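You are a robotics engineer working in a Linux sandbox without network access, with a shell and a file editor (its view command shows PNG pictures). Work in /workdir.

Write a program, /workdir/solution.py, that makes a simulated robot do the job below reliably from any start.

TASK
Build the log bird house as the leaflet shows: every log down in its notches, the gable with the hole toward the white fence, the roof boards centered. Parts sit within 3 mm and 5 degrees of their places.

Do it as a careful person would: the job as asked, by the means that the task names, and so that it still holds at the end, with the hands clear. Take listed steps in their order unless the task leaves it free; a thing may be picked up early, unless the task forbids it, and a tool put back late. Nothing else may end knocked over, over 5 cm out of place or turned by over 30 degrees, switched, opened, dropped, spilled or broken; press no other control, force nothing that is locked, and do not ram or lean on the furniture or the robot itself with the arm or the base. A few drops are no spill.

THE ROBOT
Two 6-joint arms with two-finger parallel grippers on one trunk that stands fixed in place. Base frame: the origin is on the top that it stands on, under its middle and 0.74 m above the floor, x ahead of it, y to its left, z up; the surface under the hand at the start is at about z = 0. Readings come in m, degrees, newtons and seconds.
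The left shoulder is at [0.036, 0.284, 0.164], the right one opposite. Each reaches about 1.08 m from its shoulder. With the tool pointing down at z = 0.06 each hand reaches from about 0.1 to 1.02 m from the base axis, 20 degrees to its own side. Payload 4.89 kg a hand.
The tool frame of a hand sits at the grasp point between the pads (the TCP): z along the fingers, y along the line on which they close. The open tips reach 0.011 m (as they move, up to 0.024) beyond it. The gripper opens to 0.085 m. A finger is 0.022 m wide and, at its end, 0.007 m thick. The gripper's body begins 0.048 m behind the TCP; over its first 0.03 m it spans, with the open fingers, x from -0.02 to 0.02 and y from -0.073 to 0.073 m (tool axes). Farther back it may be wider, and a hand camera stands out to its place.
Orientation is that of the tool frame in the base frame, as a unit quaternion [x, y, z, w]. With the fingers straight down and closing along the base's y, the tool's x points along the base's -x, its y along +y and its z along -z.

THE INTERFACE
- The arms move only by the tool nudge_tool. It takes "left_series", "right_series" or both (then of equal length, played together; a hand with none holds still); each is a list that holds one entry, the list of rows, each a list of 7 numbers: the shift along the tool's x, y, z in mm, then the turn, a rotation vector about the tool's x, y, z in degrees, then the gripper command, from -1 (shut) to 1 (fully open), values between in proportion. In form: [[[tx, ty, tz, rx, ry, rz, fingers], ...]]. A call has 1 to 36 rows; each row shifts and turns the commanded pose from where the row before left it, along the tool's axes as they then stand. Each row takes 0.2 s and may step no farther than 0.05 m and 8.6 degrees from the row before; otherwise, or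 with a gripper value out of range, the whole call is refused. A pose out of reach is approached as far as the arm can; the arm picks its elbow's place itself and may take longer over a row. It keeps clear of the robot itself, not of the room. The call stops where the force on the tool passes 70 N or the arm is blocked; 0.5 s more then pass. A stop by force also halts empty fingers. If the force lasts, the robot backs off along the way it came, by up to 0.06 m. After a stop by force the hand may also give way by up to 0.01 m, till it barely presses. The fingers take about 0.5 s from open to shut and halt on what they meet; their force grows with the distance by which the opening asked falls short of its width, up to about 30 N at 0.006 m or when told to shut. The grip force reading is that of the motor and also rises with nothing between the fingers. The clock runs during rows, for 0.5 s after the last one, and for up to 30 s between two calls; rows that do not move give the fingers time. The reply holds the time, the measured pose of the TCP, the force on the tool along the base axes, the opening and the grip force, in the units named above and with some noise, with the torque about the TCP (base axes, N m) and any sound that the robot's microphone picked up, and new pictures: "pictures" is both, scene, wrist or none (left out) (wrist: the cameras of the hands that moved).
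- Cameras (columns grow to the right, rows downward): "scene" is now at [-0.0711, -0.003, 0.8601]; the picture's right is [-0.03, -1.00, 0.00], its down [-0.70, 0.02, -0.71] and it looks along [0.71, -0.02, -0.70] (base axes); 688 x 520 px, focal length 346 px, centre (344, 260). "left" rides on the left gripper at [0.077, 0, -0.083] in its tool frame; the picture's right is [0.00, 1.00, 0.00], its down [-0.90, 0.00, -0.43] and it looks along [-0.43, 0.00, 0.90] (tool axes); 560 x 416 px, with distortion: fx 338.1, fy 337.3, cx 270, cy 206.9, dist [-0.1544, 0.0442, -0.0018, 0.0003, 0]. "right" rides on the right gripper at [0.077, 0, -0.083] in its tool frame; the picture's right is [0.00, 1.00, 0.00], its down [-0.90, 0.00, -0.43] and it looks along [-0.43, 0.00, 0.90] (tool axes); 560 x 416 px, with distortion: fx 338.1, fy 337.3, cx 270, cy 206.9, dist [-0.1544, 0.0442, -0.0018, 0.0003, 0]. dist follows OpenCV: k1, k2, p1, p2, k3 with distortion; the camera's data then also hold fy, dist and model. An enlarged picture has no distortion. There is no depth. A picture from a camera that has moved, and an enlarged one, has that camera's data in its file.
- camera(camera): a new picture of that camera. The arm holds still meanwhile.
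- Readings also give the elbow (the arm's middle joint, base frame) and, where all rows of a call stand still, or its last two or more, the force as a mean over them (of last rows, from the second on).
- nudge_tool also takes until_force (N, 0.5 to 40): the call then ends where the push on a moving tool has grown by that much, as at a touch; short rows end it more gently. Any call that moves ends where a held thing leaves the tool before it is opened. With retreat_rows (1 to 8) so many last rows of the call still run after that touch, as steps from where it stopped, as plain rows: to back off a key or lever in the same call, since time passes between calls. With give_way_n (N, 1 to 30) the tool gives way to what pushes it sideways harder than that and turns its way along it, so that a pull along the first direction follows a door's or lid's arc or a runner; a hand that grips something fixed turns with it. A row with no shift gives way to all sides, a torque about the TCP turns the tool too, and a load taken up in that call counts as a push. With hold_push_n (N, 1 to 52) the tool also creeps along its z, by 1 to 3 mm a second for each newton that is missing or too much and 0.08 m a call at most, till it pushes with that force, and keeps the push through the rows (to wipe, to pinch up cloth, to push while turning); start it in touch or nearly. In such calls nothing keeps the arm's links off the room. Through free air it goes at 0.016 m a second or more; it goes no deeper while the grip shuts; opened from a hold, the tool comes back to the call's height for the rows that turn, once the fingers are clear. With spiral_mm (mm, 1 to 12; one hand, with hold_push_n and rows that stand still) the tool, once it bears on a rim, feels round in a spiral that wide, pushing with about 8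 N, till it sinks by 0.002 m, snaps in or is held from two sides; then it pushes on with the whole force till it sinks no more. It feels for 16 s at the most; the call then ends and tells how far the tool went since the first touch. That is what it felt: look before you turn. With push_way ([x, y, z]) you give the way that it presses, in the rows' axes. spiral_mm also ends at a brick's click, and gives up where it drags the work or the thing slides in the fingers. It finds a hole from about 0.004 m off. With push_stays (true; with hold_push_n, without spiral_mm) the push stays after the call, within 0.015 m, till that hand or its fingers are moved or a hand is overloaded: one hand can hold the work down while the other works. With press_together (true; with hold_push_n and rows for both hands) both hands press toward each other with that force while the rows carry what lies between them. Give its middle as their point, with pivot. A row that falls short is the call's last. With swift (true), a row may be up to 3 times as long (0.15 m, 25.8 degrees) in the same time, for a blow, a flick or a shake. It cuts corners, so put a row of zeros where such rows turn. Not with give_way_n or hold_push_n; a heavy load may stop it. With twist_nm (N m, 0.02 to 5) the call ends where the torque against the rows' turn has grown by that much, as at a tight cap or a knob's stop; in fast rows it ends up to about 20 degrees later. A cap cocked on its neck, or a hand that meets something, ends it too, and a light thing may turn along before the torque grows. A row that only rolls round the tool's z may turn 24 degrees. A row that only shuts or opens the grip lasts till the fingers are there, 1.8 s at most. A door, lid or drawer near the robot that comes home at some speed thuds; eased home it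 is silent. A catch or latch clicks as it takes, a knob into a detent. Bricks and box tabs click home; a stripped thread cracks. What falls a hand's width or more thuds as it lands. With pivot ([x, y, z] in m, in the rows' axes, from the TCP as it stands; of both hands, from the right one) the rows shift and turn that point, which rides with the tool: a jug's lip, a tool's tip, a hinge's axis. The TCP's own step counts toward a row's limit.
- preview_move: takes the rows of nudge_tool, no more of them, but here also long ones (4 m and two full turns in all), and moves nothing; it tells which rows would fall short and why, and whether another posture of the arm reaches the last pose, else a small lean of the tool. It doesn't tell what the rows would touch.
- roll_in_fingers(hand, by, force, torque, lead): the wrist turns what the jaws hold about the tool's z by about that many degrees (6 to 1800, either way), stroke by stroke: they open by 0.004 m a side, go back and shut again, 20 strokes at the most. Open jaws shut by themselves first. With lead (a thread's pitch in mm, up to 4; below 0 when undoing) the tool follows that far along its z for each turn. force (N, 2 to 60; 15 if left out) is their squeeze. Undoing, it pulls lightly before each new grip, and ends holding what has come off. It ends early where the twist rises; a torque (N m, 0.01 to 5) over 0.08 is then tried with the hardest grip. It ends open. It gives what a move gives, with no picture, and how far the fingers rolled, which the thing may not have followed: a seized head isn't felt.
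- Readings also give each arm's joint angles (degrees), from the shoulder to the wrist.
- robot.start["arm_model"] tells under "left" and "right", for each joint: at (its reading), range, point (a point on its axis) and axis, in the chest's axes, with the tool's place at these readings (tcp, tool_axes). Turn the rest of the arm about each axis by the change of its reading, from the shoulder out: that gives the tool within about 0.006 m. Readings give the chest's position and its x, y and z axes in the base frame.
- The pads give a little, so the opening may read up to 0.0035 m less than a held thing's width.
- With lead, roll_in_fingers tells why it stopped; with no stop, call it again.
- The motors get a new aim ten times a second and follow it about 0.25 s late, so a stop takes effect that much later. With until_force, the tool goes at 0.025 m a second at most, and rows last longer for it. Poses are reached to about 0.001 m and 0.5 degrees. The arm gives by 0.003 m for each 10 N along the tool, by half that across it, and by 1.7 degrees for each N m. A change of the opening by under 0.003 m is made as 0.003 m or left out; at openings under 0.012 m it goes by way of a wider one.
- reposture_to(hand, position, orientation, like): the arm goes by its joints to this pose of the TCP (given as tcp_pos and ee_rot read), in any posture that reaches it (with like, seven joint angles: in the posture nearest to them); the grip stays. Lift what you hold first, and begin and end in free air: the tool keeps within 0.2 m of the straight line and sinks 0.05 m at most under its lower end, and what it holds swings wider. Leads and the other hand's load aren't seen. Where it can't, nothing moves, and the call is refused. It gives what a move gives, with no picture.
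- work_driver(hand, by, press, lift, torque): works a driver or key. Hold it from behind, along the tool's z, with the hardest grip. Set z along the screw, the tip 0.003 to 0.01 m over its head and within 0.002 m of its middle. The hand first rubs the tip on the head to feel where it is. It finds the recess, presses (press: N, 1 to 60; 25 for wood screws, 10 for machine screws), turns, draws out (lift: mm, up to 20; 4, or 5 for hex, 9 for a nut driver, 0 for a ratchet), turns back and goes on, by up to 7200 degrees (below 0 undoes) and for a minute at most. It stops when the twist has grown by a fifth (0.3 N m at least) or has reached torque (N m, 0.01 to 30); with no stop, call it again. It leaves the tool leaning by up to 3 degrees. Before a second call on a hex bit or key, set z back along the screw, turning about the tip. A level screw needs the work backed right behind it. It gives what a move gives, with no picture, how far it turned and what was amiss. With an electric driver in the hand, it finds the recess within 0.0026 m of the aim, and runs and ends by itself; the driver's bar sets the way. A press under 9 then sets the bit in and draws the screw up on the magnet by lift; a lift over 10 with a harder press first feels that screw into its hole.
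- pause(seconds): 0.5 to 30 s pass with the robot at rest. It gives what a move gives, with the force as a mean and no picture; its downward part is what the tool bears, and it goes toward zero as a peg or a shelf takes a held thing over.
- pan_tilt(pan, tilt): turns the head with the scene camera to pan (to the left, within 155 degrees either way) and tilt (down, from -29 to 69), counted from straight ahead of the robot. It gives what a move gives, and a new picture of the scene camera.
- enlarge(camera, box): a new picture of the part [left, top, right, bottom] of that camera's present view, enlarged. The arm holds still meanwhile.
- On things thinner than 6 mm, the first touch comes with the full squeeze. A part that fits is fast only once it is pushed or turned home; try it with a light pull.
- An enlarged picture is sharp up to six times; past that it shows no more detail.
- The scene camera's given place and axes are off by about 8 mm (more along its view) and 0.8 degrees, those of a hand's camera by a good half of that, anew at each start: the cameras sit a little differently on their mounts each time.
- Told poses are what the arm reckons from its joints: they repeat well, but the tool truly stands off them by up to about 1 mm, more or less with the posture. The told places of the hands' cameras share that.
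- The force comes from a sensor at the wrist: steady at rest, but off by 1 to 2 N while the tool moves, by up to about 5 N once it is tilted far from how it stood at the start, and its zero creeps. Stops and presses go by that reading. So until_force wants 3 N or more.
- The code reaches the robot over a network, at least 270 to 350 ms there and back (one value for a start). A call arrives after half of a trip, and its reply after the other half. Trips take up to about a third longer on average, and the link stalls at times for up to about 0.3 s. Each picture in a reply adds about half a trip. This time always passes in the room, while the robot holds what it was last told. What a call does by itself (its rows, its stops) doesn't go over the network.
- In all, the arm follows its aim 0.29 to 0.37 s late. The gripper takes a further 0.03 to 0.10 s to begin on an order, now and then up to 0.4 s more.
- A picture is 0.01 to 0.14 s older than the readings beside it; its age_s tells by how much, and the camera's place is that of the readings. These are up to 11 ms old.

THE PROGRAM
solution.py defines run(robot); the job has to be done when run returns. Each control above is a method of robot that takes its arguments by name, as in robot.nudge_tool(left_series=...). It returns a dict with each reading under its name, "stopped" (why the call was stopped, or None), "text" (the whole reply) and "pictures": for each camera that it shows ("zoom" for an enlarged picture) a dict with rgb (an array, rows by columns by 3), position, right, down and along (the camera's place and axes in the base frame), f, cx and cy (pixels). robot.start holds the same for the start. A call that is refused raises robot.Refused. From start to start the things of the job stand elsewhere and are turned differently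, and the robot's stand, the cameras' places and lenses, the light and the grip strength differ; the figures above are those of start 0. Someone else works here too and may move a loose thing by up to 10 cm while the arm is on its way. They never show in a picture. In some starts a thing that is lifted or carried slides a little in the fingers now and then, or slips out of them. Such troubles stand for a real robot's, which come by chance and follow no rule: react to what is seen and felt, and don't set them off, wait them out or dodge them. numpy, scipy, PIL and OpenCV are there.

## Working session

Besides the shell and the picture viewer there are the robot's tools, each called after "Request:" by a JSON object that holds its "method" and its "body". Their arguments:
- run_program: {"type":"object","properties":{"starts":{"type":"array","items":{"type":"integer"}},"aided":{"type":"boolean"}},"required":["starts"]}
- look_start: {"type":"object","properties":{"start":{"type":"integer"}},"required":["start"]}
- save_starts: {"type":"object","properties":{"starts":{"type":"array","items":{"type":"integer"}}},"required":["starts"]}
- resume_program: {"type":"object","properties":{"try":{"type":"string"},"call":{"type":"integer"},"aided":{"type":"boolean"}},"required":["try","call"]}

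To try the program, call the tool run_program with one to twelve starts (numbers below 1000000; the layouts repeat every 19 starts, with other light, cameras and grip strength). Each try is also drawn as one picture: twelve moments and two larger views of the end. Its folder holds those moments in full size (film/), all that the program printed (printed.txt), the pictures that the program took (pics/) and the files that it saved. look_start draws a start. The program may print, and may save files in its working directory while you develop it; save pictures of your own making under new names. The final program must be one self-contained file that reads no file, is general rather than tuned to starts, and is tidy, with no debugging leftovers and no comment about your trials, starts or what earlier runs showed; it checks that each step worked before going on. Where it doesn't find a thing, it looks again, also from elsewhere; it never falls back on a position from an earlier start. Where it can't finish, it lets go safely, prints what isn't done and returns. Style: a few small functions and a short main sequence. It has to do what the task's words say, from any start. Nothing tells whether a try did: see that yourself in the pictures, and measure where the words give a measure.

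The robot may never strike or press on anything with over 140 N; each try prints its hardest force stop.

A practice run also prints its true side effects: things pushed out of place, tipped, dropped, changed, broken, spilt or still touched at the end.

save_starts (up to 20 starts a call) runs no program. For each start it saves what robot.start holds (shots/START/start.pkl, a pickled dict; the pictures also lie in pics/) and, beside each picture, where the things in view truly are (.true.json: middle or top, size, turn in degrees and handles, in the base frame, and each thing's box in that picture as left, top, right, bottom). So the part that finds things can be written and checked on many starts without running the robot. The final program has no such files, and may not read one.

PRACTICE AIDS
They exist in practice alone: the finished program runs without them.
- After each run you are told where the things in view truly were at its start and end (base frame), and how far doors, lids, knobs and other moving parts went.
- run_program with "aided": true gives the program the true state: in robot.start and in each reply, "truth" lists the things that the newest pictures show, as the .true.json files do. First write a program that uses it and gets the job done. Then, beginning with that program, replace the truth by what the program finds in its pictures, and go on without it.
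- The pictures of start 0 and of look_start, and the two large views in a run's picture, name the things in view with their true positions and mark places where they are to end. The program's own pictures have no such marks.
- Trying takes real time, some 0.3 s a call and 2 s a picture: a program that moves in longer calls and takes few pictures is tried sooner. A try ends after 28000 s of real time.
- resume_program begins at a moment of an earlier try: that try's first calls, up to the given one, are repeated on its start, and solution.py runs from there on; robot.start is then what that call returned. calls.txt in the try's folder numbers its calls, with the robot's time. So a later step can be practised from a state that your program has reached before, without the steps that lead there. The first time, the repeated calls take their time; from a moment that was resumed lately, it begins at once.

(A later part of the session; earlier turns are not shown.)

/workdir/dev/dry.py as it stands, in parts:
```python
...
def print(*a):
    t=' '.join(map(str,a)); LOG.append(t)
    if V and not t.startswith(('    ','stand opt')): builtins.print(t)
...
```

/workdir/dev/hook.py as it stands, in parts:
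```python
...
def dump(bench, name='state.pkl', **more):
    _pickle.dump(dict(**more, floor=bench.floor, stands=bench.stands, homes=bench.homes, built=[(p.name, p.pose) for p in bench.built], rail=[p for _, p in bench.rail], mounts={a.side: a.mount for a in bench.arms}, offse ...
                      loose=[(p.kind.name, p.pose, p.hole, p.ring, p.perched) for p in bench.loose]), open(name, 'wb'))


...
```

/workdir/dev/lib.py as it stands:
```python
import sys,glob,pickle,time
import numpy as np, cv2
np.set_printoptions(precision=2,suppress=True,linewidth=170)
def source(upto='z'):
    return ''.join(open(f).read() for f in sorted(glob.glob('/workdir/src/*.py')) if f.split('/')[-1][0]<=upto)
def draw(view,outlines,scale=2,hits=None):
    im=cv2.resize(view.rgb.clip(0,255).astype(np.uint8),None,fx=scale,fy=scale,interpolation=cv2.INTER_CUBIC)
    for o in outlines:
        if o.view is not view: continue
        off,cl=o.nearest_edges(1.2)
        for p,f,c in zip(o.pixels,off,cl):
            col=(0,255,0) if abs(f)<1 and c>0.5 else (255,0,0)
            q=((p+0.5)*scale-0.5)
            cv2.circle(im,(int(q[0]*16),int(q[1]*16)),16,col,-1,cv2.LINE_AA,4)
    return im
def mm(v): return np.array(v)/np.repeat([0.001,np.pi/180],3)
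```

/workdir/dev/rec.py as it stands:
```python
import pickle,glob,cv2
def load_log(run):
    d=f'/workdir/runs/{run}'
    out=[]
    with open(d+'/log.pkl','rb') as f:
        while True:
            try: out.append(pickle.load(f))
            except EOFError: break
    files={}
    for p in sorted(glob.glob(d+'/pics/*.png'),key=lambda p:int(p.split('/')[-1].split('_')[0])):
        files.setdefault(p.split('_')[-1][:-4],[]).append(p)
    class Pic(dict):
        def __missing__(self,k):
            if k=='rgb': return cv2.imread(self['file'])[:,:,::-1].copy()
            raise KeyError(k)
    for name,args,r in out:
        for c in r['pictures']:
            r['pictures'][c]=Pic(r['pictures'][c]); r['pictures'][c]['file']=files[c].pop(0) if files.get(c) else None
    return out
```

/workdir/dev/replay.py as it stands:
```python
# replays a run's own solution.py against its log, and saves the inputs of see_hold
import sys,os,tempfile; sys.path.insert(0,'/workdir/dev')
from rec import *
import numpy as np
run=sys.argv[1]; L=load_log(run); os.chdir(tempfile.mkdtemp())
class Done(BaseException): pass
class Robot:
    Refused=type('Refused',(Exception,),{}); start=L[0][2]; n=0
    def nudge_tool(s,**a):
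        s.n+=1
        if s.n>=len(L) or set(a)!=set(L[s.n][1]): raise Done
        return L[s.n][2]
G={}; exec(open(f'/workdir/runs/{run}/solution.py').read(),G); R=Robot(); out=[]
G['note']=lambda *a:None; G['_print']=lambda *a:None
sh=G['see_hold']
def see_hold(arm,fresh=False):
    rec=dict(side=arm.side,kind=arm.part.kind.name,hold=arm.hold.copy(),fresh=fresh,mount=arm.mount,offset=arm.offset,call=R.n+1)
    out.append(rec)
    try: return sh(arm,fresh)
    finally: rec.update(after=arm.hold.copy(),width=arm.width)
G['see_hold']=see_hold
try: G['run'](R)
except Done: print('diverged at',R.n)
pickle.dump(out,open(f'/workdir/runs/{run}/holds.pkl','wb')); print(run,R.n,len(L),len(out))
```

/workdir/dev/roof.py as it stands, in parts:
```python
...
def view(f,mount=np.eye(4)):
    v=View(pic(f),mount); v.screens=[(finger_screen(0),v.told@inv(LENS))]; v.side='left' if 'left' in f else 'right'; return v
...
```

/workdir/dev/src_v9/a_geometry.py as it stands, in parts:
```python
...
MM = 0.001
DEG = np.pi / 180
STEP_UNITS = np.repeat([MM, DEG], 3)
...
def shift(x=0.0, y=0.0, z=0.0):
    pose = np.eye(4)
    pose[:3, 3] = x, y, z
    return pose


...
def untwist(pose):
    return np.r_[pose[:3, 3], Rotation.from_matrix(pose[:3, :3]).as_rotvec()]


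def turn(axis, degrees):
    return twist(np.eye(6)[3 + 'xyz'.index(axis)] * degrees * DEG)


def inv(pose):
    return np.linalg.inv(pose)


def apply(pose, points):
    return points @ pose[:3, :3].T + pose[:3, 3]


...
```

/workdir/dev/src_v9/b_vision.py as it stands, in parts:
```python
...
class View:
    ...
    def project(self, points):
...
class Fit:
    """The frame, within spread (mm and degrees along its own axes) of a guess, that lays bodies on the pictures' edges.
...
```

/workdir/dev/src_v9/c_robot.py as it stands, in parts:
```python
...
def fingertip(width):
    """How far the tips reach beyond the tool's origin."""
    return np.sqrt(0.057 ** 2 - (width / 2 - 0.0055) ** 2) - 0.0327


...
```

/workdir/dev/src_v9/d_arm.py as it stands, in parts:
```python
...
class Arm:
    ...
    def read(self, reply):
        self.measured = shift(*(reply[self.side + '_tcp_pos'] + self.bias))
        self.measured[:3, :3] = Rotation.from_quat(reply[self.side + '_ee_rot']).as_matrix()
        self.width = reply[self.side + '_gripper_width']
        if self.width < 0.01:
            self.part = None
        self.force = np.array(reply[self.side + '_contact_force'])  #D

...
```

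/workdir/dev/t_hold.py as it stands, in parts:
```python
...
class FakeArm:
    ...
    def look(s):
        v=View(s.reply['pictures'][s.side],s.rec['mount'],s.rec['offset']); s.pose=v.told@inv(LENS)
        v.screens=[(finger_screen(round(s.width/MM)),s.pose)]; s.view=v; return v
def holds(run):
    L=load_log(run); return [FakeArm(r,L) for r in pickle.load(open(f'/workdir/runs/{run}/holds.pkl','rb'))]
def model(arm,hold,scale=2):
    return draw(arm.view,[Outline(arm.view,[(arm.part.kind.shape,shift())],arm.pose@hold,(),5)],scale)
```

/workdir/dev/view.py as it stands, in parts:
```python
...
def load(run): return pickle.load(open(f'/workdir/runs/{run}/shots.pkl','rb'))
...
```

```bash
cd /workdir; cat dev/t_hold.py; grep -n -A42 "^gable with\|^plain gable" runs/023_start990/out.txt | cut -c1-190 | head -120
```

```text
import sys; sys.path.insert(0,'/workdir/dev')
from lib import *; from view import *; from rec import *
exec(source('i'))
def note(*a): pass
class FakeArm:
    def __init__(s,rec,L):
        s.side=rec['side']; s.hold=rec['hold'].copy(); s.width=rec['width']; s.rec=rec
        s.part=Part(next(k for k in KINDS if k.name==rec['kind']),None,1) if s.width>0.01 else None; s.reply=L[rec['call']][2]
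    def look(s):
        v=View(s.reply['pictures'][s.side],s.rec['mount'],s.rec['offset']); s.pose=v.told@inv(LENS)
        v.screens=[(finger_screen(round(s.width/MM)),s.pose)]; s.view=v; return v
def holds(run):
    L=load_log(run); return [FakeArm(r,L) for r in pickle.load(open(f'/workdir/runs/{run}/holds.pkl','rb'))]
def model(arm,hold,scale=2):
    return draw(arm.view,[Outline(arm.view,[(arm.part.kind.shape,shift())],arm.pose@hold,(),5)],scale)
233:gable with the hole call 353
234-  cost 0.0 
235-  take left gable [737.4 444.   70.3] +0/+0 lean 0
236-    match 0.91 [-0.55 -0.08  0.73  0.   -0.   -0.08]
237-    width 19.6 None
238-    held 0.86 w 19.6 [-0.14  0.35 -0.32 -0.01 -0.03  0.24] [37. 31. 31. 28.]
239-  put left gable with the hole [60.  0. 88.]
240-    held 0.83 w 19.6 [-3.07  0.04 -0.3   0.01  2.41  0.01] [32. 27. 21. -3.]
241-    house 0.73 [856.7  32.7 174.8] [ 0.12 -0.19  0.06]
242-    held 0.69 w 19.6 [ 0.25 -0.03 -0.12 -0.   -0.    0.  ] [25.  8. -3. -4.]
243-    house 0.74 [857.   32.5 174.8] [ 0.08 -0.18  0.08]
244-  [call 366 t=1006.4] stopped in row 11 (left hand): the force on the tool changed by as much as was asked; the commanded pose now lies on the row's line, as far along as the tool got
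245-    down stopped in row 11 (left hand): the force on the tool changed by as much as was asked; the commanded pose now lies on the row's line, as far along as the tool got short 6.9 [0.4 
246-    held 0.60 w 19.6 [-2.39 -0.03 -0.11 -0.    0.   -0.09] [11.  5. -0. -2.]
247-    house 0.74 [856.7  32.5 174.8] [-0.01 -0.04  0.12]
248-    held 0.69 w 19.6 [ 2.47  0.03  0.04 -0.   -0.01  0.07] [24. 10.  9.  7.]
249-    house 0.73 [856.7  32.6 174.9] [-0.07 -0.1   0.1 ]
250-    held 0.69 w 19.6 [-0.17 -0.01  0.12 -0.    0.01 -0.02] [24.  7. -2. -3.]
251-    house 0.73 [856.7  32.5 174.8] [ 0.18 -0.11  0.09]
252-  [call 373 t=1020.3] stopped in row 11 (left hand): the force on the tool changed by as much as was asked; the commanded pose now lies on the row's line, as far along as the tool got
253-    down stopped in row 11 (left hand): the force on the tool changed by as much as was asked; the commanded pose now lies on the row's line, as far along as the tool got short 7.3 [0.1 
254-    held 0.69 w 19.6 [-0.02 -0.01  0.02 -0.   -0.   -0.03] [24.  6. -1. -2.]
255-    house 0.74 [856.9  32.7 174.8] [ 0.06 -0.08  0.13]
256-  [call 376 t=1027.3] stopped in row 11 (left hand): the force on the tool changed by as much as was asked; the commanded pose now lies on the row's line, as far along as the tool got
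257-    down stopped in row 11 (left hand): the force on the tool changed by as much as was asked; the commanded pose now lies on the row's line, as far along as the tool got short 6.7 [0.6 
258-    held 0.58 w 19.6 [-2.27 -0.01 -0.27 -0.   -0.02 -0.02] [ 9.  7.  4. -1.]
259-    house 0.74 [856.6  32.5 174.9] [-0.03 -0.06  0.1 ]
260-  [call 379 t=1034.4] stopped in row 11 (left hand): the force on the tool changed by as much as was asked; the commanded pose now lies on the row's line, as far along as the tool got
261-    down stopped in row 11 (left hand): the force on the tool changed by as much as was asked; the commanded pose now lies on the row's line, as far along as the tool got short 6.3 [0.5 
262-    held 0.68 w 19.6 [ 2.39  0.01  0.21 -0.    0.01  0.02] [23.  8.  7.  5.]
263-    house 0.73 [856.7  32.4 174.8] [-0.19 -0.06  0.12]
264-  [call 382 t=1041.2] stopped in row 11 (left hand): the force on the tool changed by as much as was asked; the commanded pose now lies on the row's line, as far along as the tool got
265-    down stopped in row 11 (left hand): the force on the tool changed by as much as was asked; the commanded pose now lies on the row's line, as far along as the tool got short 7.3 [0.3 
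266-    held 0.69 w 19.6 [-0.13 -0.01  0.06 -0.    0.   -0.02] [24.  6. -0. -2.]
267-    house 0.73 [856.9  32.5 174.8] [ 0.02 -0.05  0.01]
268-  [call 385 t=1048.1] stopped in row 11 (left hand): the force on the tool changed by as much as was asked; the commanded pose now lies on the row's line, as far along as the tool got
269-    down stopped in row 11 (left hand): the force on the tool changed by as much as was asked; the commanded pose now lies on the row's line, as far along as the tool got short 6.6 [0.4 
270-Looking again: the gable with the hole does not go down.
271-house again 3 1 0.74 [856.2  32.5 174.8]
272-  set down [620. 120. -90.]
273-  [call 396 t=1083.4] stopped in row 7 (left hand): the force on the tool changed by as much as was asked; the commanded pose now lies on the row's line, as far along as the tool got
274-loose 3 g [621. 117. -90.] 0.83* | g [679. 191.  86.] 0.85 gone [] heaps []
275-gable [620.5 116.6 -90. ] 0.8716399055798497 ring 0.8147105
--
278:gable with the hole call 406
279-  cost 0.0 
280-  take right gable [621.1 116.6 -90.1] +0/+0 lean 0
281-    match 0.94 [-0.15 -0.27  0.91 -0.03 -0.03 -0.05]
282-    width 19.6 None
283-    held 0.93 w 19.6 [-0.53  0.17 -0.36  0.   -0.08 -0.06] [48. 42. 42. 38.]
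284-  put right gable with the hole [60.  0. 88.]
285-    held 0.85 w 19.6 [ 0.02  0.01 -0.    0.   -0.06 -0.01] [39. 33. 20.  7.]
286-    house 0.82 [856.8  32.6 174.8] [0.9  0.12 0.09]
287-    held 0.86 w 19.6 [ 0.01 -0.01 -0.01  0.   -0.04 -0.  ] [41. 34. 20.  6.]
288-    house 0.79 [856.8  32.9 174.8] [0.39 0.08 0.1 ]
289-    down None short 2.5 [ 0.3 -0.2  0.2]
290-    home short 0.4 [ 0.5 -0.4  0.4]
291-    house 0.80 [856.7  32.5 174.8] [0.41 0.13 0.04]
292-    seated 0.88 [-0.76  0.23  0.67 -0.11 -0.09  0.06] 83 84
293:plain gable call 423
294-  cost 2.1 
295-  take right gable [678.6 191.4  85.5] +12/+35 lean 0
296-    match 0.93 [-0.09 -0.13  0.76  0.03  0.01 -0.09]
297-    width 20.0 None
298-    held 0.92 w 20.0 [-0.8   0.14 -0.1  -0.05 -0.09  0.01] [64. 58. 54. 54.]
299-  put right plain gable [-60.   0.  88.]
300-    held 0.91 w 20.0 [ 0.11 -0.04  0.13 -0.02 -0.07 -0.03] [62. 56. 49. 15.]
301-    house 0.89 [856.4  32.3 174.7] [ 0.12  0.14 -0.08]
302-    held 0.91 w 20.0 [ 0.12  0.01  0.19 -0.02 -0.07 -0.01] [62. 54. 52. 17.]
303-    house 0.88 [856.3  32.  174.7] [ 0.22  0.16 -0.06]
304-    down None short 2.4 [1.1 0.4 0.4]
305-    home short 0.6 [1.6 0.4 1.7]
306-    house 0.87 [856.4  32.1 174.7] [ 0.34  0.17 -0.04]
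307-    seated 0.88 [-0.15  0.14  0.32 -0.03  0.06 -0.12] 79 79
308-ridge log call 439
309-  cost 1.3 
310-  take right long log [ 930.6 -367.5   -0.9] -20/-8 lean 0
311-    match 0.91 [-0.1   0.08  0.57  0.    0.   -0.09]
312-    width 20.0 None
313-    held 0.87 w 20.0 [-0.07  0.19  0.66  0.   -0.08  0.11] [45. 41. 40. 39.]
314-  put right ridge log [  0.   0. 146.]
315-    held 0.86 w 20.0 [-0.08  0.02  0.27 -0.   -0.03 -0.07] [44. 38. 35.  1.]
316-    house 0.82 [856.2  32.8 174.7] [ 0.33  0.17 -0.14]
317-    held 0.84 w 20.0 [-0.02 -0.04  0.05 -0.   -0.02 -0.04] [42. 36. 34. -4.]
318-    house 0.82 [856.1  32.9 174.7] [ 0.12  0.13 -0.18]
319-  [call 451 t=1219.3] stopped in row 11 (right hand): the force on the tool changed by as much as was asked; the commanded pose now lies on the row's line, as far along as the tool got
320-    down stopped in row 11 (right hand): the force on the tool changed by as much as was asked; the commanded pose now lies on the row's line, as far along as the tool got short 4.5 [ 0.
321-    held 0.85 w 20.0 [-0.03 -0.01  0.04 -0.    0.01 -0.02] [43. 36. 33. -3.]
322-    house 0.81 [856.3  32.7 174.7] [ 0.11  0.18 -0.22]
323-  [call 454 t=1226.3] stopped in row 11 (right hand): the force on the tool changed by as much as was asked; the commanded pose now lies on the row's line, as far along as the tool got
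324-    down stopped in row 11 (right hand): the force on the tool changed by as much as was asked; the commanded pose now lies on the row's line, as far along as the tool got short 5.0 [0.2
325-    held 0.84 w 20.0 [-0.06 -0.    0.05 -0.    0.01 -0.01] [42. 33. 31. -6.]
326-    house 0.80 [856.4  32.8 174.7] [ 0.32  0.18 -0.25]
327-    down None short 2.1 [0.6 0.3 0.3]
328-    home short 0.6 [0.6 0.1 1.8]
329-    house 0.81 [856.2  32.7 174.7] [ 0.2   0.12 -0.18]
330-    seated 0.84 [ 0.73  0.39  0.33  0.    0.05 -0.22] 71 71
331-lower roof board call 461
332-  cost 1.7 
333-  take left roof board [855.2 314.9   2.8] -30/-8 lean 0
334-    match 0.84 [ 2.35 -0.23  0.36 -0.    0.   -0.06]
335-    width 37.9 None
```

```bash
cd /workdir; (time python3 dev/replay.py 023_start990) 2>&1 | tail -4 & (time python3 dev/replay.py 023_start993) 2>&1 | tail -4; wait
```

```text
real	1m15.250s
user	1m10.754s
sys	0m0.218s

real	1m41.601s
user	2m3.485s
sys	0m0.291s
```

```bash
cd /workdir; cat > dev/t_g.py <<'E'
exec(open('/workdir/dev/t_hold.py').read())
np.set_printoptions(precision=2,suppress=True,linewidth=170)
run=sys.argv[1]; lo,hi=int(sys.argv[2]),int(sys.argv[3]); ims=[]
for a in holds(run):
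    if not lo<=a.rec['call']<=hi: continue
    v=a.look(); kind=a.part.kind
    tilt = np.arcsin(a.hold[2, 0] * np.sign(a.hold[0, 0])) / DEG
    pinch=a.pose@shift(z=fingertip(a.width))@turn('y',-tilt)
    exp=inv(pinch)@a.pose@a.hold; res=[]
    for along,sl,pv in itertools.product((-12,-6,0,6,12),(-4,0,4,8),(-10,-5,0,5,10)):
        pose=turn('y',pv)@shift(along*MM,0,sl*MM)@exp
        f=Fit([v],[(kind.shape,pose)],pinch,(4,1.5,2.5,0.1,3,1))
        h=inv(a.pose)@f.pose@pose
        res.append((f.support,f.match,untwist(inv(a.hold)@h)/STEP_UNITS,h))
    res.sort(key=lambda r:-r[0])
    print(a.rec['call'],'was',untwist(inv(a.hold)@a.rec['after'])/STEP_UNITS)
    seen=[]
    for r in res:
        if all(np.abs(r[2]-s).max()>1 for s in seen) and len(seen)<4: seen.append(r[2]); print('    %.0f %.2f'%r[:2],r[2])
    ims.append(np.hstack([model(a,a.rec['after']),model(a,res[0][3])]))
cv2.imwrite('/workdir/v/a.png',np.vstack(ims[:2])[:,:,::-1])
E
python3 dev/t_g.py 023_start990 356 368
```

```text
Traceback (most recent call last):
  File "/workdir/dev/t_g.py", line 4, in <module>
    for a in holds(run):
             ~~~~~^^^^^
  File "<string>", line 13, in holds
FileNotFoundError: [Errno 2] No such file or directory: '/workdir/runs/023_start990/holds.pkl'
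```

```bash
cd /workdir; python3 dev/replay.py 023_start990 2>&1 | tail -20; ls runs/023_start990 | head -30 | tr '\n' ' '
```

```text
Traceback (most recent call last):
  File "/workdir/dev/replay.py", line 22, in <module>
    try: G['run'](R)
         ~~~~~~~~^^^
  File "<string>", line 1910, in run
  File "<string>", line 1811, in run
  File "<string>", line 1794, in build
  File "<string>", line 1784, in persist
  File "<string>", line 1739, in fill
  File "<string>", line 1589, in take
  File "/workdir/dev/replay.py", line 17, in see_hold
    rec=dict(side=arm.side,kind=arm.part.kind.name,hold=arm.hold.copy(),fresh=fresh,mount=arm.mount,offset=arm.offset,call=R.n+1)
                                ^^^^^^^^^^^^^
AttributeError: 'NoneType' object has no attribute 'kind'
calls.txt film film.png log.pkl n000_take.jpg n001_held.jpg n002_held.jpg n003_house.jpg n004_held.jpg n005_house.jpg n006_house.jpg n007_seated.jpg n008_take.jpg n009_held.jpg n010_held.jpg n011_house.jpg n012_held.jpg n013_house.jpg n014_house.jpg n015_seated.jpg n016_take.jpg n017_held.jpg n018_held.jpg n019_house.jpg n020_held.jpg n021_house.jpg n022_house.jpg n023_seated.jpg n024_take.jpg n025_held.jpg 
```

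```bash
cd /workdir; sed -i 's/^def see_hold(arm,fresh=False):/def see_hold(arm,fresh=False):\n    if not arm.part: return sh(arm,fresh)/' dev/replay.py; (python3 dev/replay.py 023_start990 2>&1 | tail -2) & python3 dev/replay.py 023_start993 2>&1 | tail -2; wait; python3 dev/t_g.py 023_start990 356 368
```

```text
023_start990 599 600 72
023_start993 599 600 61
361 was [-0.14  0.35 -0.32 -0.01 -0.03  0.24]
    37 0.85 [-0.01  0.35 -0.21 -0.01 -0.43  0.23]
    34 0.85 [ 0.64  0.45  1.96  0.01 -2.8   0.33]
    34 0.76 [-0.6   0.18 -2.25 -0.    1.97  0.11]
    31 0.75 [-0.48  0.36 -0.85 -0.02  1.45  0.26]
363 was [-3.07  0.04 -0.3   0.01  2.41  0.01]
    42 0.83 [-3.05  0.06 -0.3   0.01  2.4   0.04]
    27 0.76 [-2.12 -0.04  1.72 -0.01 -0.23 -0.06]
    24 0.70 [-3.33  0.17 -1.93  0.    4.03  0.16]
    23 0.72 [ 5.62  0.05  5.12 -0.    0.02  0.03]
365 was [ 0.25 -0.03 -0.12 -0.   -0.    0.  ]
    30 0.77 [ 2.79  0.01  2.5  -0.01 -1.39  0.06]
    29 0.76 [-0.24 -0.05  0.19  0.    0.02 -0.04]
    27 0.78 [ 3.27 -0.06  2.44 -0.02 -3.19 -0.03]
    22 0.71 [ 8.48 -0.    6.12 -0.01 -3.17  0.07]
368 was [-2.39 -0.03 -0.11 -0.    0.   -0.09]
    29 0.80 [ 2.56  0.03  2.31 -0.01 -1.56  0.03]
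    27 0.78 [ 3.07 -0.02  2.87 -0.02 -3.37 -0.04]
    24 0.73 [-0.33  0.01  0.4  -0.   -0.26 -0.01]
    21 0.70 [ 8.21  0.    5.99 -0.01 -2.63  0.  ]
```

View /workdir/v/a.png

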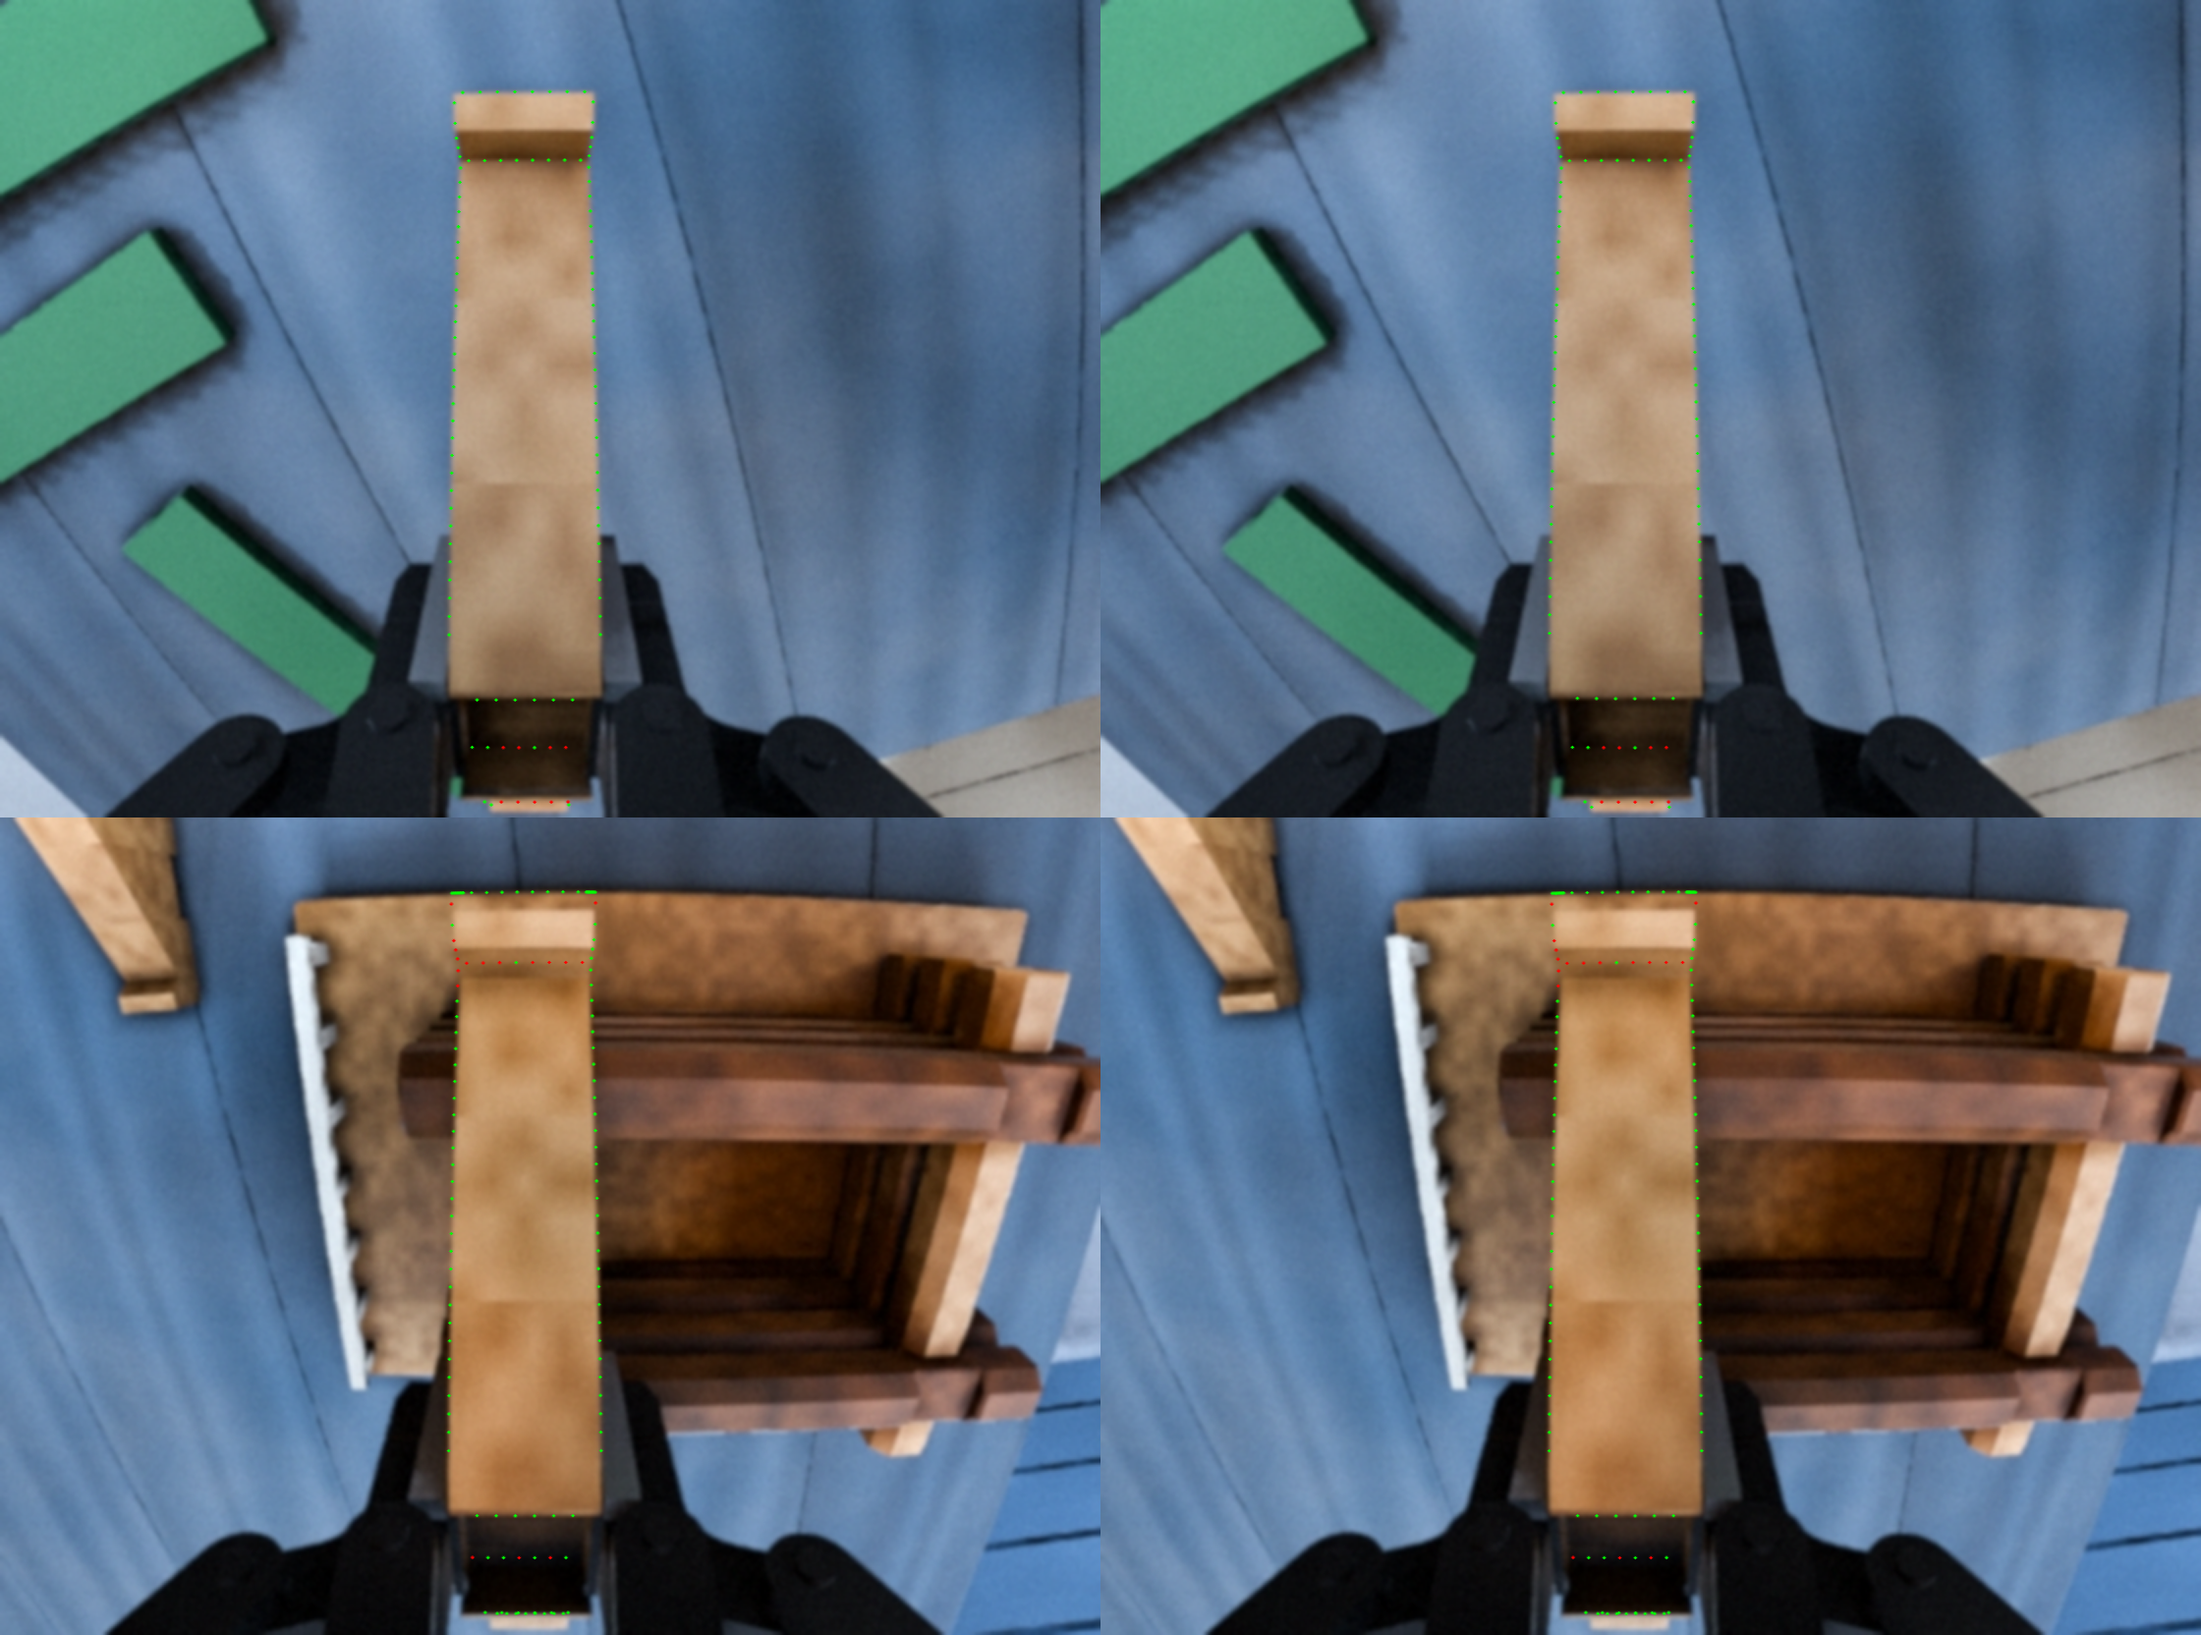

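```bash
cd /workdir
ls -d runs/021_* runs/023_* | xargs -n1 basename | grep -v "023_start99[03]" > /tmp/rl; cat /tmp/rl | OMP_NUM_THREADS=1 OPENBLAS_NUM_THREADS=1 xargs -P2 -n1 python3 dev/replay.py 2>&1 | tail -30
```

```text
Still running in the background as job /tmp/bash_jobs.1000/036b8dbb74f2 (pid 11923).
```

```bash
cd /workdir; cat /tmp/bash_jobs.1000/036b8dbb74f2/stdout /tmp/bash_jobs.1000/036b8dbb74f2/rc 2>&1; ls runs/02[13]_*/holds.pkl | wc -l; pgrep -fa replay.py
```

```text
021_start190 571 572 58
021_start191 475 476 63
021_start192 569 570 64
021_start193 550 551 59
021_start194 529 530 59
021_start198 537 538 63
021_start202 483 484 61
021_start201 568 569 60
021_start204 617 618 58
021_start205 596 597 59
021_start207 518 519 57
021_start208 620 621 59
023_start1000 538 539 59
023_start1001 475 476 57
023_start1005 499 500 58
023_start1004 546 547 67
023_start988 566 567 63
023_start1006 636 637 60
023_start994 513 514 62
023_start995 505 506 58
023_start997 491 492 59
023_start998 485 486 60
0
24
```

```bash
cd /workdir; cat > dev/t_same.py <<'E'
exec(open('/workdir/dev/t_hold.py').read())
np.set_printoptions(precision=2,suppress=True,linewidth=170)
def grain(view,mask):
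    g=np.log(view.rgb.mean(-1)+15); m=mask.astype(np.float32)
    bl=lambda s: cv2.GaussianBlur(g*m,(0,0),s)/(cv2.GaussianBlur(m,(0,0),s)+1e-6)
    return bl(1)-bl(5)
def mask_of(a,hold):
    v=a.view; m=np.zeros(v.rgb.shape[:2],np.uint8)
    for s in a.part.kind.shape.solids: cv2.fillConvexPoly(m,cv2.convexHull(v.project(apply(a.pose@hold,s)).round().astype(np.int32)),1)
    return cv2.erode(m,np.ones((5,5),np.uint8))>0
out=[]
for run in sys.argv[1:]:
    prev={}
    for a in holds(run):
        if not a.part: continue
        a.look(); r=a.rec
        if not r['fresh']:
            p=prev[a.side]; m=mask_of(p,p.rec['after']); A,B=grain(p.view,m),grain(a.view,m)
            cs=[]
            for k in range(-12,13):
                mm=m&np.roll(m,k,0); cs.append(np.corrcoef(np.roll(A,k,0)[mm],B[mm])[0,1])
            d=untwist(inv(r['hold'])@r['after'])/STEP_UNITS
            out.append((run,r['call'],r['kind'],d,cs[12],int(np.argmax(cs))-12,max(cs),r['call']-p.rec['call'],p.rec['fresh']))
        prev[a.side]=a
pickle.dump(out,open('/tmp/same_%s.pkl'%sys.argv[1],'wb'))
E
export OMP_NUM_THREADS=1 OPENBLAS_NUM_THREADS=1
python3 dev/t_same.py $(ls -d runs/021_* | xargs -n1 basename) & python3 dev/t_same.py $(ls -d runs/023_* | xargs -n1 basename); wait
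python3 - <<'E'
import pickle,glob,numpy as np
np.set_printoptions(precision=1,suppress=True,linewidth=170)
o=[x for f in glob.glob('/tmp/same_*.pkl') for x in pickle.load(open(f,'rb'))]
print(len(o))
for k in ('short log','long log','gable','roof board'):
    c=np.array([x[4] for x in o if x[2]==k and x[8]]); print(k,len(c),np.percentile(c,[0,5,25,50,100])*100)
for x in o:
    if abs(x[3][:3]).max()>0.8 or abs(x[3][3:]).max()>0.8 or x[5]!=0: print(x[0][4:],x[1],x[2][:5],'F' if x[8] else '-',x[3],'c0 %.2f shift %d c %.2f'%x[4:7])
E
```

```text
968
short log 146 [50.7 66.2 76.3 83.2 98.5]
long log 171 [ 3.6 61.  88.1 94.9 98.8]
gable 53 [ 4.4 18.7 60.8 82.4 96.1]
roof board 96 [11.  27.2 57.  67.9 95.9]
start190 131 long  F [-0.9  0.1 -2.7  0.  -0.   0.1] c0 0.63 shift -4 c 0.83
start190 295 short F [-0.2 -0.  -2.7  0.  -1.5  0.2] c0 0.54 shift -3 c 0.73
start190 383 gable F [-0.2  0.  -6.1 -0.  -1.3  0.1] c0 0.04 shift -12 c 0.23
start190 440 roof  F [-0.  -0.  -0.1 -0.   0.  -0. ] c0 0.75 shift -1 c 0.79
start190 442 roof  - [-0.1 -0.   0.1 -0.   0.  -0. ] c0 0.75 shift 1 c 0.76
start190 503 roof  F [-1.5  0.  -2.4  0.  -2.2  0. ] c0 0.40 shift 9 c 0.53
start190 505 roof  - [ 0.1 -0.   0.1  0.  -0.  -0.1] c0 0.80 shift 1 c 0.80
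start190 535 roof  F [ 0.3  0.   0.  -0.   0.1 -0. ] c0 0.13 shift -4 c 0.42
start191 406 roof  F [-0.1 -0.   0.4  0.   0.  -0.1] c0 0.82 shift -1 c 0.82
start192 190 long  F [1.  0.1 0.  0.  0.  0.1] c0 0.79 shift 0 c 0.79
start192 195 long  - [-0.9  0.   0.3 -0.  -0.   0. ] c0 0.99 shift 0 c 0.99
start192 442 roof  F [-0.1 -0.1 -0.  -0.   0.  -0. ] c0 0.57 shift 1 c 0.65
start192 481 roof  F [ 0.1 -0.   0.1  0.  -0.  -0. ] c0 0.67 shift -1 c 0.67
start192 497 roof  F [-0.   0.1 -0.5 -0.  -0.   0.1] c0 0.65 shift -1 c 0.66
start192 532 roof  F [ 0.1 -0.   0.1 -0.   0.   0. ] c0 0.61 shift 4 c 0.66
start193 466 roof  F [ 0.1  0.  -0.1 -0.  -0.1  0. ] c0 0.47 shift -1 c 0.63
start193 498 roof  F [-0.1 -0.  -0.4  0.  -0.   0. ] c0 0.75 shift 2 c 0.77
start194 307 short F [-0.1  0.   0.   0.  -0.  -0.1] c0 0.85 shift 1 c 0.85
start194 403 roof  F [-0.   0.1  0.3 -0.   0.   0. ] c0 0.66 shift 2 c 0.68
start194 442 roof  F [-0.1 -0.1  0.2  0.   0.  -0. ] c0 0.69 shift -1 c 0.70
start194 458 roof  F [-0.  -0.2 -0.4  0.  -0.  -0.1] c0 0.63 shift -2 c 0.66
start194 492 roof  F [ 0.  -0.   0.1  0.   0.   0. ] c0 0.67 shift -1 c 0.67
start198 115 short F [-0.  -0.1  0.  -0.   0.  -0.1] c0 0.64 shift -1 c 0.65
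start198 469 roof  F [ 0.   0.  -0.1  0.  -0.   0. ] c0 0.69 shift 9 c 0.71
start198 485 roof  F [-0.  -0.  -0.3  0.  -0.   0. ] c0 0.67 shift 1 c 0.68
start198 501 roof  F [-0.  -0.  -0.1 -0.   0.   0. ] c0 0.27 shift -6 c 0.43
start201 188 long  F [-0. -0. -3.  0. -0.  0.] c0 0.31 shift -5 c 0.68
start201 340 long  F [ 0.6 -0.8 -0.1  0.   0.1 -0. ] c0 0.81 shift -1 c 0.82
start201 349 long  F [-0.4 -0.1 -3.3 -0.  -0.   0. ] c0 0.04 shift 3 c 0.11
start201 456 roof  F [ 0.1  0.   0.1 -0.  -0.  -0. ] c0 0.88 shift 6 c 0.89
start201 472 roof  F [-0.4  0.1  0.3 -0.   0.  -0. ] c0 0.66 shift -2 c 0.69
start201 517 roof  F [-0.  -0.  -0.1  0.   0.  -0. ] c0 0.59 shift 2 c 0.62
start202 78 short - [ 0.9 -0.  -0.6 -0.   0.1 -0. ] c0 0.99 shift 0 c 0.99
start202 296 long  - [ 0.8 -0.  -0.3 -0.   0.1 -0. ] c0 0.99 shift 0 c 0.99
start202 399 roof  F [ 0.1 -0.   0.1 -0.   0.  -0. ] c0 0.78 shift -1 c 0.78
start202 415 roof  F [-0.   0.1  0.   0.  -0.   0. ] c0 0.74 shift 1 c 0.74
start202 431 roof  F [ 0.   0.3  0.3 -0.  -0.   0.1] c0 0.75 shift -1 c 0.76
start202 447 roof  F [ 0.   0.   0.1  0.  -0.   0.1] c0 0.70 shift -1 c 0.70
start204 357 long  F [-1.3 -0.   0.4  0.  -0.1  0. ] c0 0.93 shift 0 c 0.93
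start204 373 long  F [ 0.1  0.1  0.   0.  -0.  -0.1] c0 0.68 shift -1 c 0.68
start204 390 gable F [-0.2 -0.  -1.  -0.   0.2  0.1] c0 0.63 shift 0 c 0.63
start204 498 long  F [-1.7  0.   1.5  0.  -0.  -0.3] c0 0.55 shift 0 c 0.55
start204 514 roof  F [-0.  -0.2  0.3  0.   0.  -0.1] c0 0.74 shift -1 c 0.75
start204 530 roof  F [-0.1 -0.  -1.3 -0.   2.4  0. ] c0 0.30 shift 1 c 0.31
start204 546 roof  F [-0.  -0.  -0.3 -0.  -0.   0. ] c0 0.75 shift -2 c 0.77
start204 580 roof  F [-0.  -0.  -0.3 -0.  -0.   0. ] c0 0.40 shift 4 c 0.45
start205 263 short F [ 0.   0.1 -0.1  0.  -0.   0. ] c0 0.64 shift -1 c 0.64
start205 471 roof  F [ 0.  -0.   0.1 -0.  -0.1  0. ] c0 0.88 shift -1 c 0.89
start205 473 roof  - [ 0.   0.  -0.  -0.  -0.1  0. ] c0 0.86 shift 1 c 0.89
start205 489 roof  - [ 0.1 -0.   0.1  0.  -0.1 -0. ] c0 0.85 shift -1 c 0.88
start205 559 roof  F [-0.  -0.   0.2  0.   0.  -0.1] c0 0.11 shift -4 c 0.30
start207 428 roof  F [ 0.  -0.  -0.2  0.   0.1 -0. ] c0 0.82 shift -1 c 0.90
start208 82 short F [ 0.1  0.1  0.1 -0.   0.  -0. ] c0 0.72 shift 1 c 0.73
start208 120 short F [-0.1  0.1  0.  -0.  -0.   0. ] c0 0.82 shift -1 c 0.83
start208 205 short F [-0.3  0.  -3.6  0.   0.   0.1] c0 0.76 shift 0 c 0.76
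start208 242 long  F [-0.2  0.1 -1.7 -0.  -1.  -0.2] c0 0.68 shift 0 c 0.68
start208 274 short F [-0.   0.1  0.1 -0.   0.  -0. ] c0 0.71 shift -1 c 0.72
start208 475 long  F [-0.1  0.  -3.   0.   1.6 -0. ] c0 0.27 shift -9 c 0.69
start208 492 roof  F [-0.1  0.1  0.1 -0.  -0.   0.1] c0 0.87 shift -1 c 0.88
start208 552 roof  F [-0.   0.1 -3.3 -0.  -3.8 -0.2] c0 0.74 shift 9 c 0.77
start208 568 roof  F [-0.6 -0.  -0.4  0.  -0.  -0. ] c0 0.83 shift -2 c 0.86
start208 584 roof  F [ 0.   0.1 -0.1  0.  -0.1  0.1] c0 0.85 shift 1 c 0.89
start1000 223 short F [-0.3  0.  -0.5  0.  -0.  -0.1] c0 0.59 shift -2 c 0.68
start1000 343 long  F [-0.   0.1 -2.7 -0.  -0.  -0. ] c0 0.58 shift -4 c 0.87
start1000 360 gable F [-0.5 -0.   0.2 -0.  -0.  -0. ] c0 0.20 shift -1 c 0.20
start1000 432 roof  F [-0.1 -0.1  0.1  0.   0.  -0. ] c0 0.50 shift -2 c 0.55
start1000 448 roof  F [ 0.   0.1  0.   0.  -0.   0. ] c0 0.79 shift 2 c 0.79
start1000 464 roof  F [ 0.  -0.  -0.1  0.  -0.   0. ] c0 0.63 shift 1 c 0.64
start1000 502 roof  F [0.2 0.  0.3 0.  0.  0. ] c0 0.62 shift 1 c 0.62
start1001 81 short F [-0. -0.  0. -0.  0. -0.] c0 0.91 shift 1 c 0.91
start1001 97 short F [ 0.1  0.   0.1 -0.   0.  -0. ] c0 0.70 shift 1 c 0.71
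start1001 114 long  F [ 0.   0.1  0.1 -0.   0.  -0.1] c0 0.82 shift -1 c 0.85
start1001 162 short F [ 0.   0.   0.   0.   0.  -0.1] c0 0.81 shift 1 c 0.82
start1001 335 gable F [-0.7  0.1 -0.5 -0.   1.1  0.1] c0 0.91 shift 0 c 0.91
start1001 369 roof  F [ 0.  0. -0.  0. -0. -0.] c0 0.81 shift 4 c 0.82
start1001 401 roof  F [ 0.2 -0.  -0.2 -0.  -0.1  0. ] c0 0.83 shift -1 c 0.86
start1001 439 roof  F [-0.   0.  -0.2  0.  -0.   0. ] c0 0.81 shift 4 c 0.82
start1004 114 short F [-0.   0.  -1.2  0.   0.1  0.1] c0 0.59 shift -3 c 0.84
start1004 185 short F [ 0.1 -0.  -1.4  0.   0.   0. ] c0 0.67 shift -2 c 0.82
start1004 218 long  F [ 0.9  0.  -0.3  0.   0.1  0. ] c0 0.94 shift 0 c 0.94
start1004 234 long  F [-0.   0.   0.  -0.  -0.   0.1] c0 0.84 shift -1 c 0.85
start1004 258 short - [ 0.4  0.  -2.7 -0.   0.1 -0.1] c0 0.41 shift -4 c 0.89
start1004 279 short F [-0.1  0.1 -2.4  0.  -1.4  0.1] c0 0.71 shift -2 c 0.82
start1004 404 gable F [-0.2  0.2  0.5 -0.  -0.   0.2] c0 0.80 shift -1 c 0.82
start1004 462 roof  F [ 0.  -0.   0.3  0.   0.1  0. ] c0 0.70 shift 1 c 0.71
start1004 478 roof  F [-0.2  0.1 -1.6 -0.   2.3  0.3] c0 0.26 shift 2 c 0.32
start1004 510 roof  F [ 0.1 -0.1 -0.3 -0.  -0.1  0.1] c0 0.34 shift -4 c 0.77
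start1005 336 gable F [-0.   0.2  0.8  0.  -1.2  0.2] c0 0.09 shift 3 c 0.19
start1005 393 roof  F [ 0.1 -0.   0.1 -0.   0.  -0. ] c0 0.55 shift -2 c 0.57
start1005 409 roof  F [ 0.2 -0.  -0.3  0.   0.   0. ] c0 0.81 shift -1 c 0.86
start1005 411 roof  - [-0.1  0.   0.1  0.   0.   0. ] c0 0.91 shift -1 c 0.92
start1006 155 short F [ 0.1 -0.1  0.3 -0.   0.   0.1] c0 0.72 shift -1 c 0.72
start1006 529 roof  F [-0.1  0.1  0.1 -0.  -0.   0. ] c0 0.37 shift 4 c 0.51
start1006 568 roof  F [-0.1  0.   0.4 -0.   0.  -0.2] c0 0.65 shift -6 c 0.68
start1006 570 roof  - [-0.   0.   0.3 -0.   0.  -0. ] c0 0.82 shift 1 c 0.83
start1006 600 roof  F [-1.   0.1  0.  -0.  -0.1  0.1] c0 0.81 shift 1 c 0.82
start1006 602 roof  - [ 1.3 -0.  -0.   0.  -0.  -0. ] c0 0.53 shift -1 c 0.59
start988 77 short F [-0.1  0.  -1.6 -0.  -2.1 -0.1] c0 0.84 shift 0 c 0.84
start988 203 short F [ 0.6  0.  -2.4 -0.  -0.  -0. ] c0 0.77 shift -2 c 0.83
start988 236 long  F [ 0.2  0.1 -0.2 -0.  -0.   0. ] c0 0.88 shift -1 c 0.89
start988 238 long  - [-0.4 -0.1 -1.  -0.  -0.  -0. ] c0 0.98 shift 0 c 0.98
start988 372 gable F [-0.1  0.1  0.1  0.  -0.   0. ] c0 0.43 shift 1 c 0.47
start988 445 roof  F [-0. -0.  0. -0.  0. -0.] c0 0.34 shift 3 c 0.51
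start988 447 roof  - [-0.1 -0.   0.1 -0.  -0.  -0. ] c0 0.85 shift -1 c 0.86
start988 498 roof  F [ 0.1 -0.1  0.  -0.  -0.  -0.1] c0 0.65 shift -12 c 0.67
start988 514 roof  F [-0.1  0.  -0.2 -0.  -0.   0.1] c0 0.68 shift -1 c 0.69
start988 530 roof  F [-0.1  0.   0.  -0.   0.  -0. ] c0 0.27 shift -5 c 0.59
start990 250 short F [ 1.2  0.  -0.3  0.  -0.  -0.1] c0 0.72 shift 3 c 0.76
start990 314 short F [ 0.1  0.   0.2 -0.   0.  -0.1] c0 0.75 shift 1 c 0.75
start990 363 gable F [-3.1  0.  -0.3  0.   2.4  0. ] c0 0.70 shift -1 c 0.71
start990 368 gable - [-2.4 -0.  -0.1 -0.   0.  -0.1] c0 0.96 shift 0 c 0.96
start990 370 gable - [ 2.5  0.   0.  -0.  -0.   0.1] c0 0.95 shift 0 c 0.95
start990 378 gable - [-2.3 -0.  -0.3 -0.  -0.  -0. ] c0 0.97 shift 0 c 0.97
start990 381 gable - [ 2.4  0.   0.2 -0.   0.   0. ] c0 0.97 shift 0 c 0.97
start990 509 roof  F [-0.8  0.1  1.8  0.  -4.4  0.1] c0 0.51 shift 11 c 0.75
start990 563 roof  F [ 0.3 -0.  -0.2  0.  -0.1  0.1] c0 0.75 shift -1 c 0.79
start993 140 long  F [ 0.9 -0.1 -0.4  0.   0.  -0.2] c0 0.97 shift 0 c 0.97
start993 181 long  F [-0.1  0.   0.1 -0.  -0.  -0. ] c0 0.90 shift -1 c 0.90
start993 229 long  F [-0.1  0.  -2.5  0.   0.   0.1] c0 0.58 shift -4 c 0.89
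start993 350 gable F [-2.2 -0.   0.6  0.   0.   0. ] c0 0.26 shift 1 c 0.28
start993 352 gable - [-1.9  0.1 -0.5  0.   0.   0. ] c0 0.98 shift 0 c 0.98
start993 442 gable F [ 1.7 -0.  -1.3 -0.  -0.1  0. ] c0 0.96 shift 0 c 0.96
start993 492 roof  F [-0.2  0.1 -2.4 -0.   3.1  0.1] c0 0.14 shift 7 c 0.48
start993 494 roof  - [ 0.1 -0.1  0.  -0.   0.  -0. ] c0 0.78 shift -1 c 0.78
start993 508 roof  F [ 0.1  0.  -0.2 -0.  -0.   0. ] c0 0.71 shift -1 c 0.71
start993 546 roof  F [-0.  -0.1 -0.5  0.  -0.  -0. ] c0 0.69 shift 1 c 0.70
start993 563 roof  F [ 0.4  0.2 -2.1 -0.  -3.7  0.2] c0 0.46 shift 12 c 0.54
start993 565 roof  - [ 0.2 -0.2  0.3  0.   0.  -0.1] c0 0.82 shift 1 c 0.82
start994 189 short F [ 0.1 -0.2  0.3 -0.  -0.1  0.1] c0 0.51 shift 1 c 0.51
start994 247 long  F [-1.9  0.1 -0.1  0.  -0.  -0.1] c0 0.83 shift -1 c 0.85
start995 92 short F [-0.   0.1 -0.1  0.   0.  -0. ] c0 0.72 shift 1 c 0.72
start995 234 long  - [ 0.9 -0.  -0.1  0.   0.  -0. ] c0 0.98 shift 0 c 0.98
start995 379 roof  F [-0.   0.   0.   0.   0.   0.1] c0 0.62 shift 2 c 0.73
start995 413 roof  F [ 0.   0.1  0.2 -0.   0.   0. ] c0 0.39 shift 3 c 0.43
start995 469 roof  F [ 0.   0.1 -0.1 -0.   0.   0.1] c0 0.59 shift -2 c 0.59
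start997 185 short F [-0.1  0.1 -0.1  0.  -0.  -0.1] c0 0.81 shift 1 c 0.81
start997 187 short - [-0.1  0.  -0.2  0.  -0.  -0. ] c0 0.97 shift -1 c 0.97
start997 281 long  F [ 0.6  0.1  0.  -0.   0.  -0.1] c0 0.61 shift -1 c 0.62
start997 347 roof  F [-0.1 -0.   0.  -0.   0.  -0. ] c0 0.55 shift -2 c 0.62
start997 381 roof  F [ 0.   0.1  0.3 -0.   0.   0. ] c0 0.58 shift 3 c 0.62
start997 420 roof  F [ 0.   0.1 -0.3 -0.  -0.   0.1] c0 0.44 shift -2 c 0.46
start997 454 roof  F [ 0.   0.  -0.1 -0.   0.   0. ] c0 0.49 shift -4 c 0.59
start998 139 long  F [-0.2  0.  -2.5  0.   0.  -0.1] c0 0.64 shift -1 c 0.64
start998 206 long  F [ 0.2  0.1  0.4  0.  -0.  -0. ] c0 0.95 shift 1 c 0.96
start998 320 gable F [-0.2  0.  -0.3 -0.   0.1 -0.1] c0 0.20 shift 1 c 0.23
start998 354 roof  F [-0.1  0.   0.1 -0.   0.   0. ] c0 0.75 shift -1 c 0.79
start998 416 roof  F [ 0.2  0.1 -2.8 -0.  -4.4 -0.3] c0 0.73 shift 8 c 0.74
start998 433 roof  F [ 0.  -0.  -0.3  0.   0.  -0.1] c0 0.65 shift -2 c 0.69
start998 451 roof  - [-0.  0.  0. -0. -0. -0.] c0 0.85 shift 1 c 0.88
```

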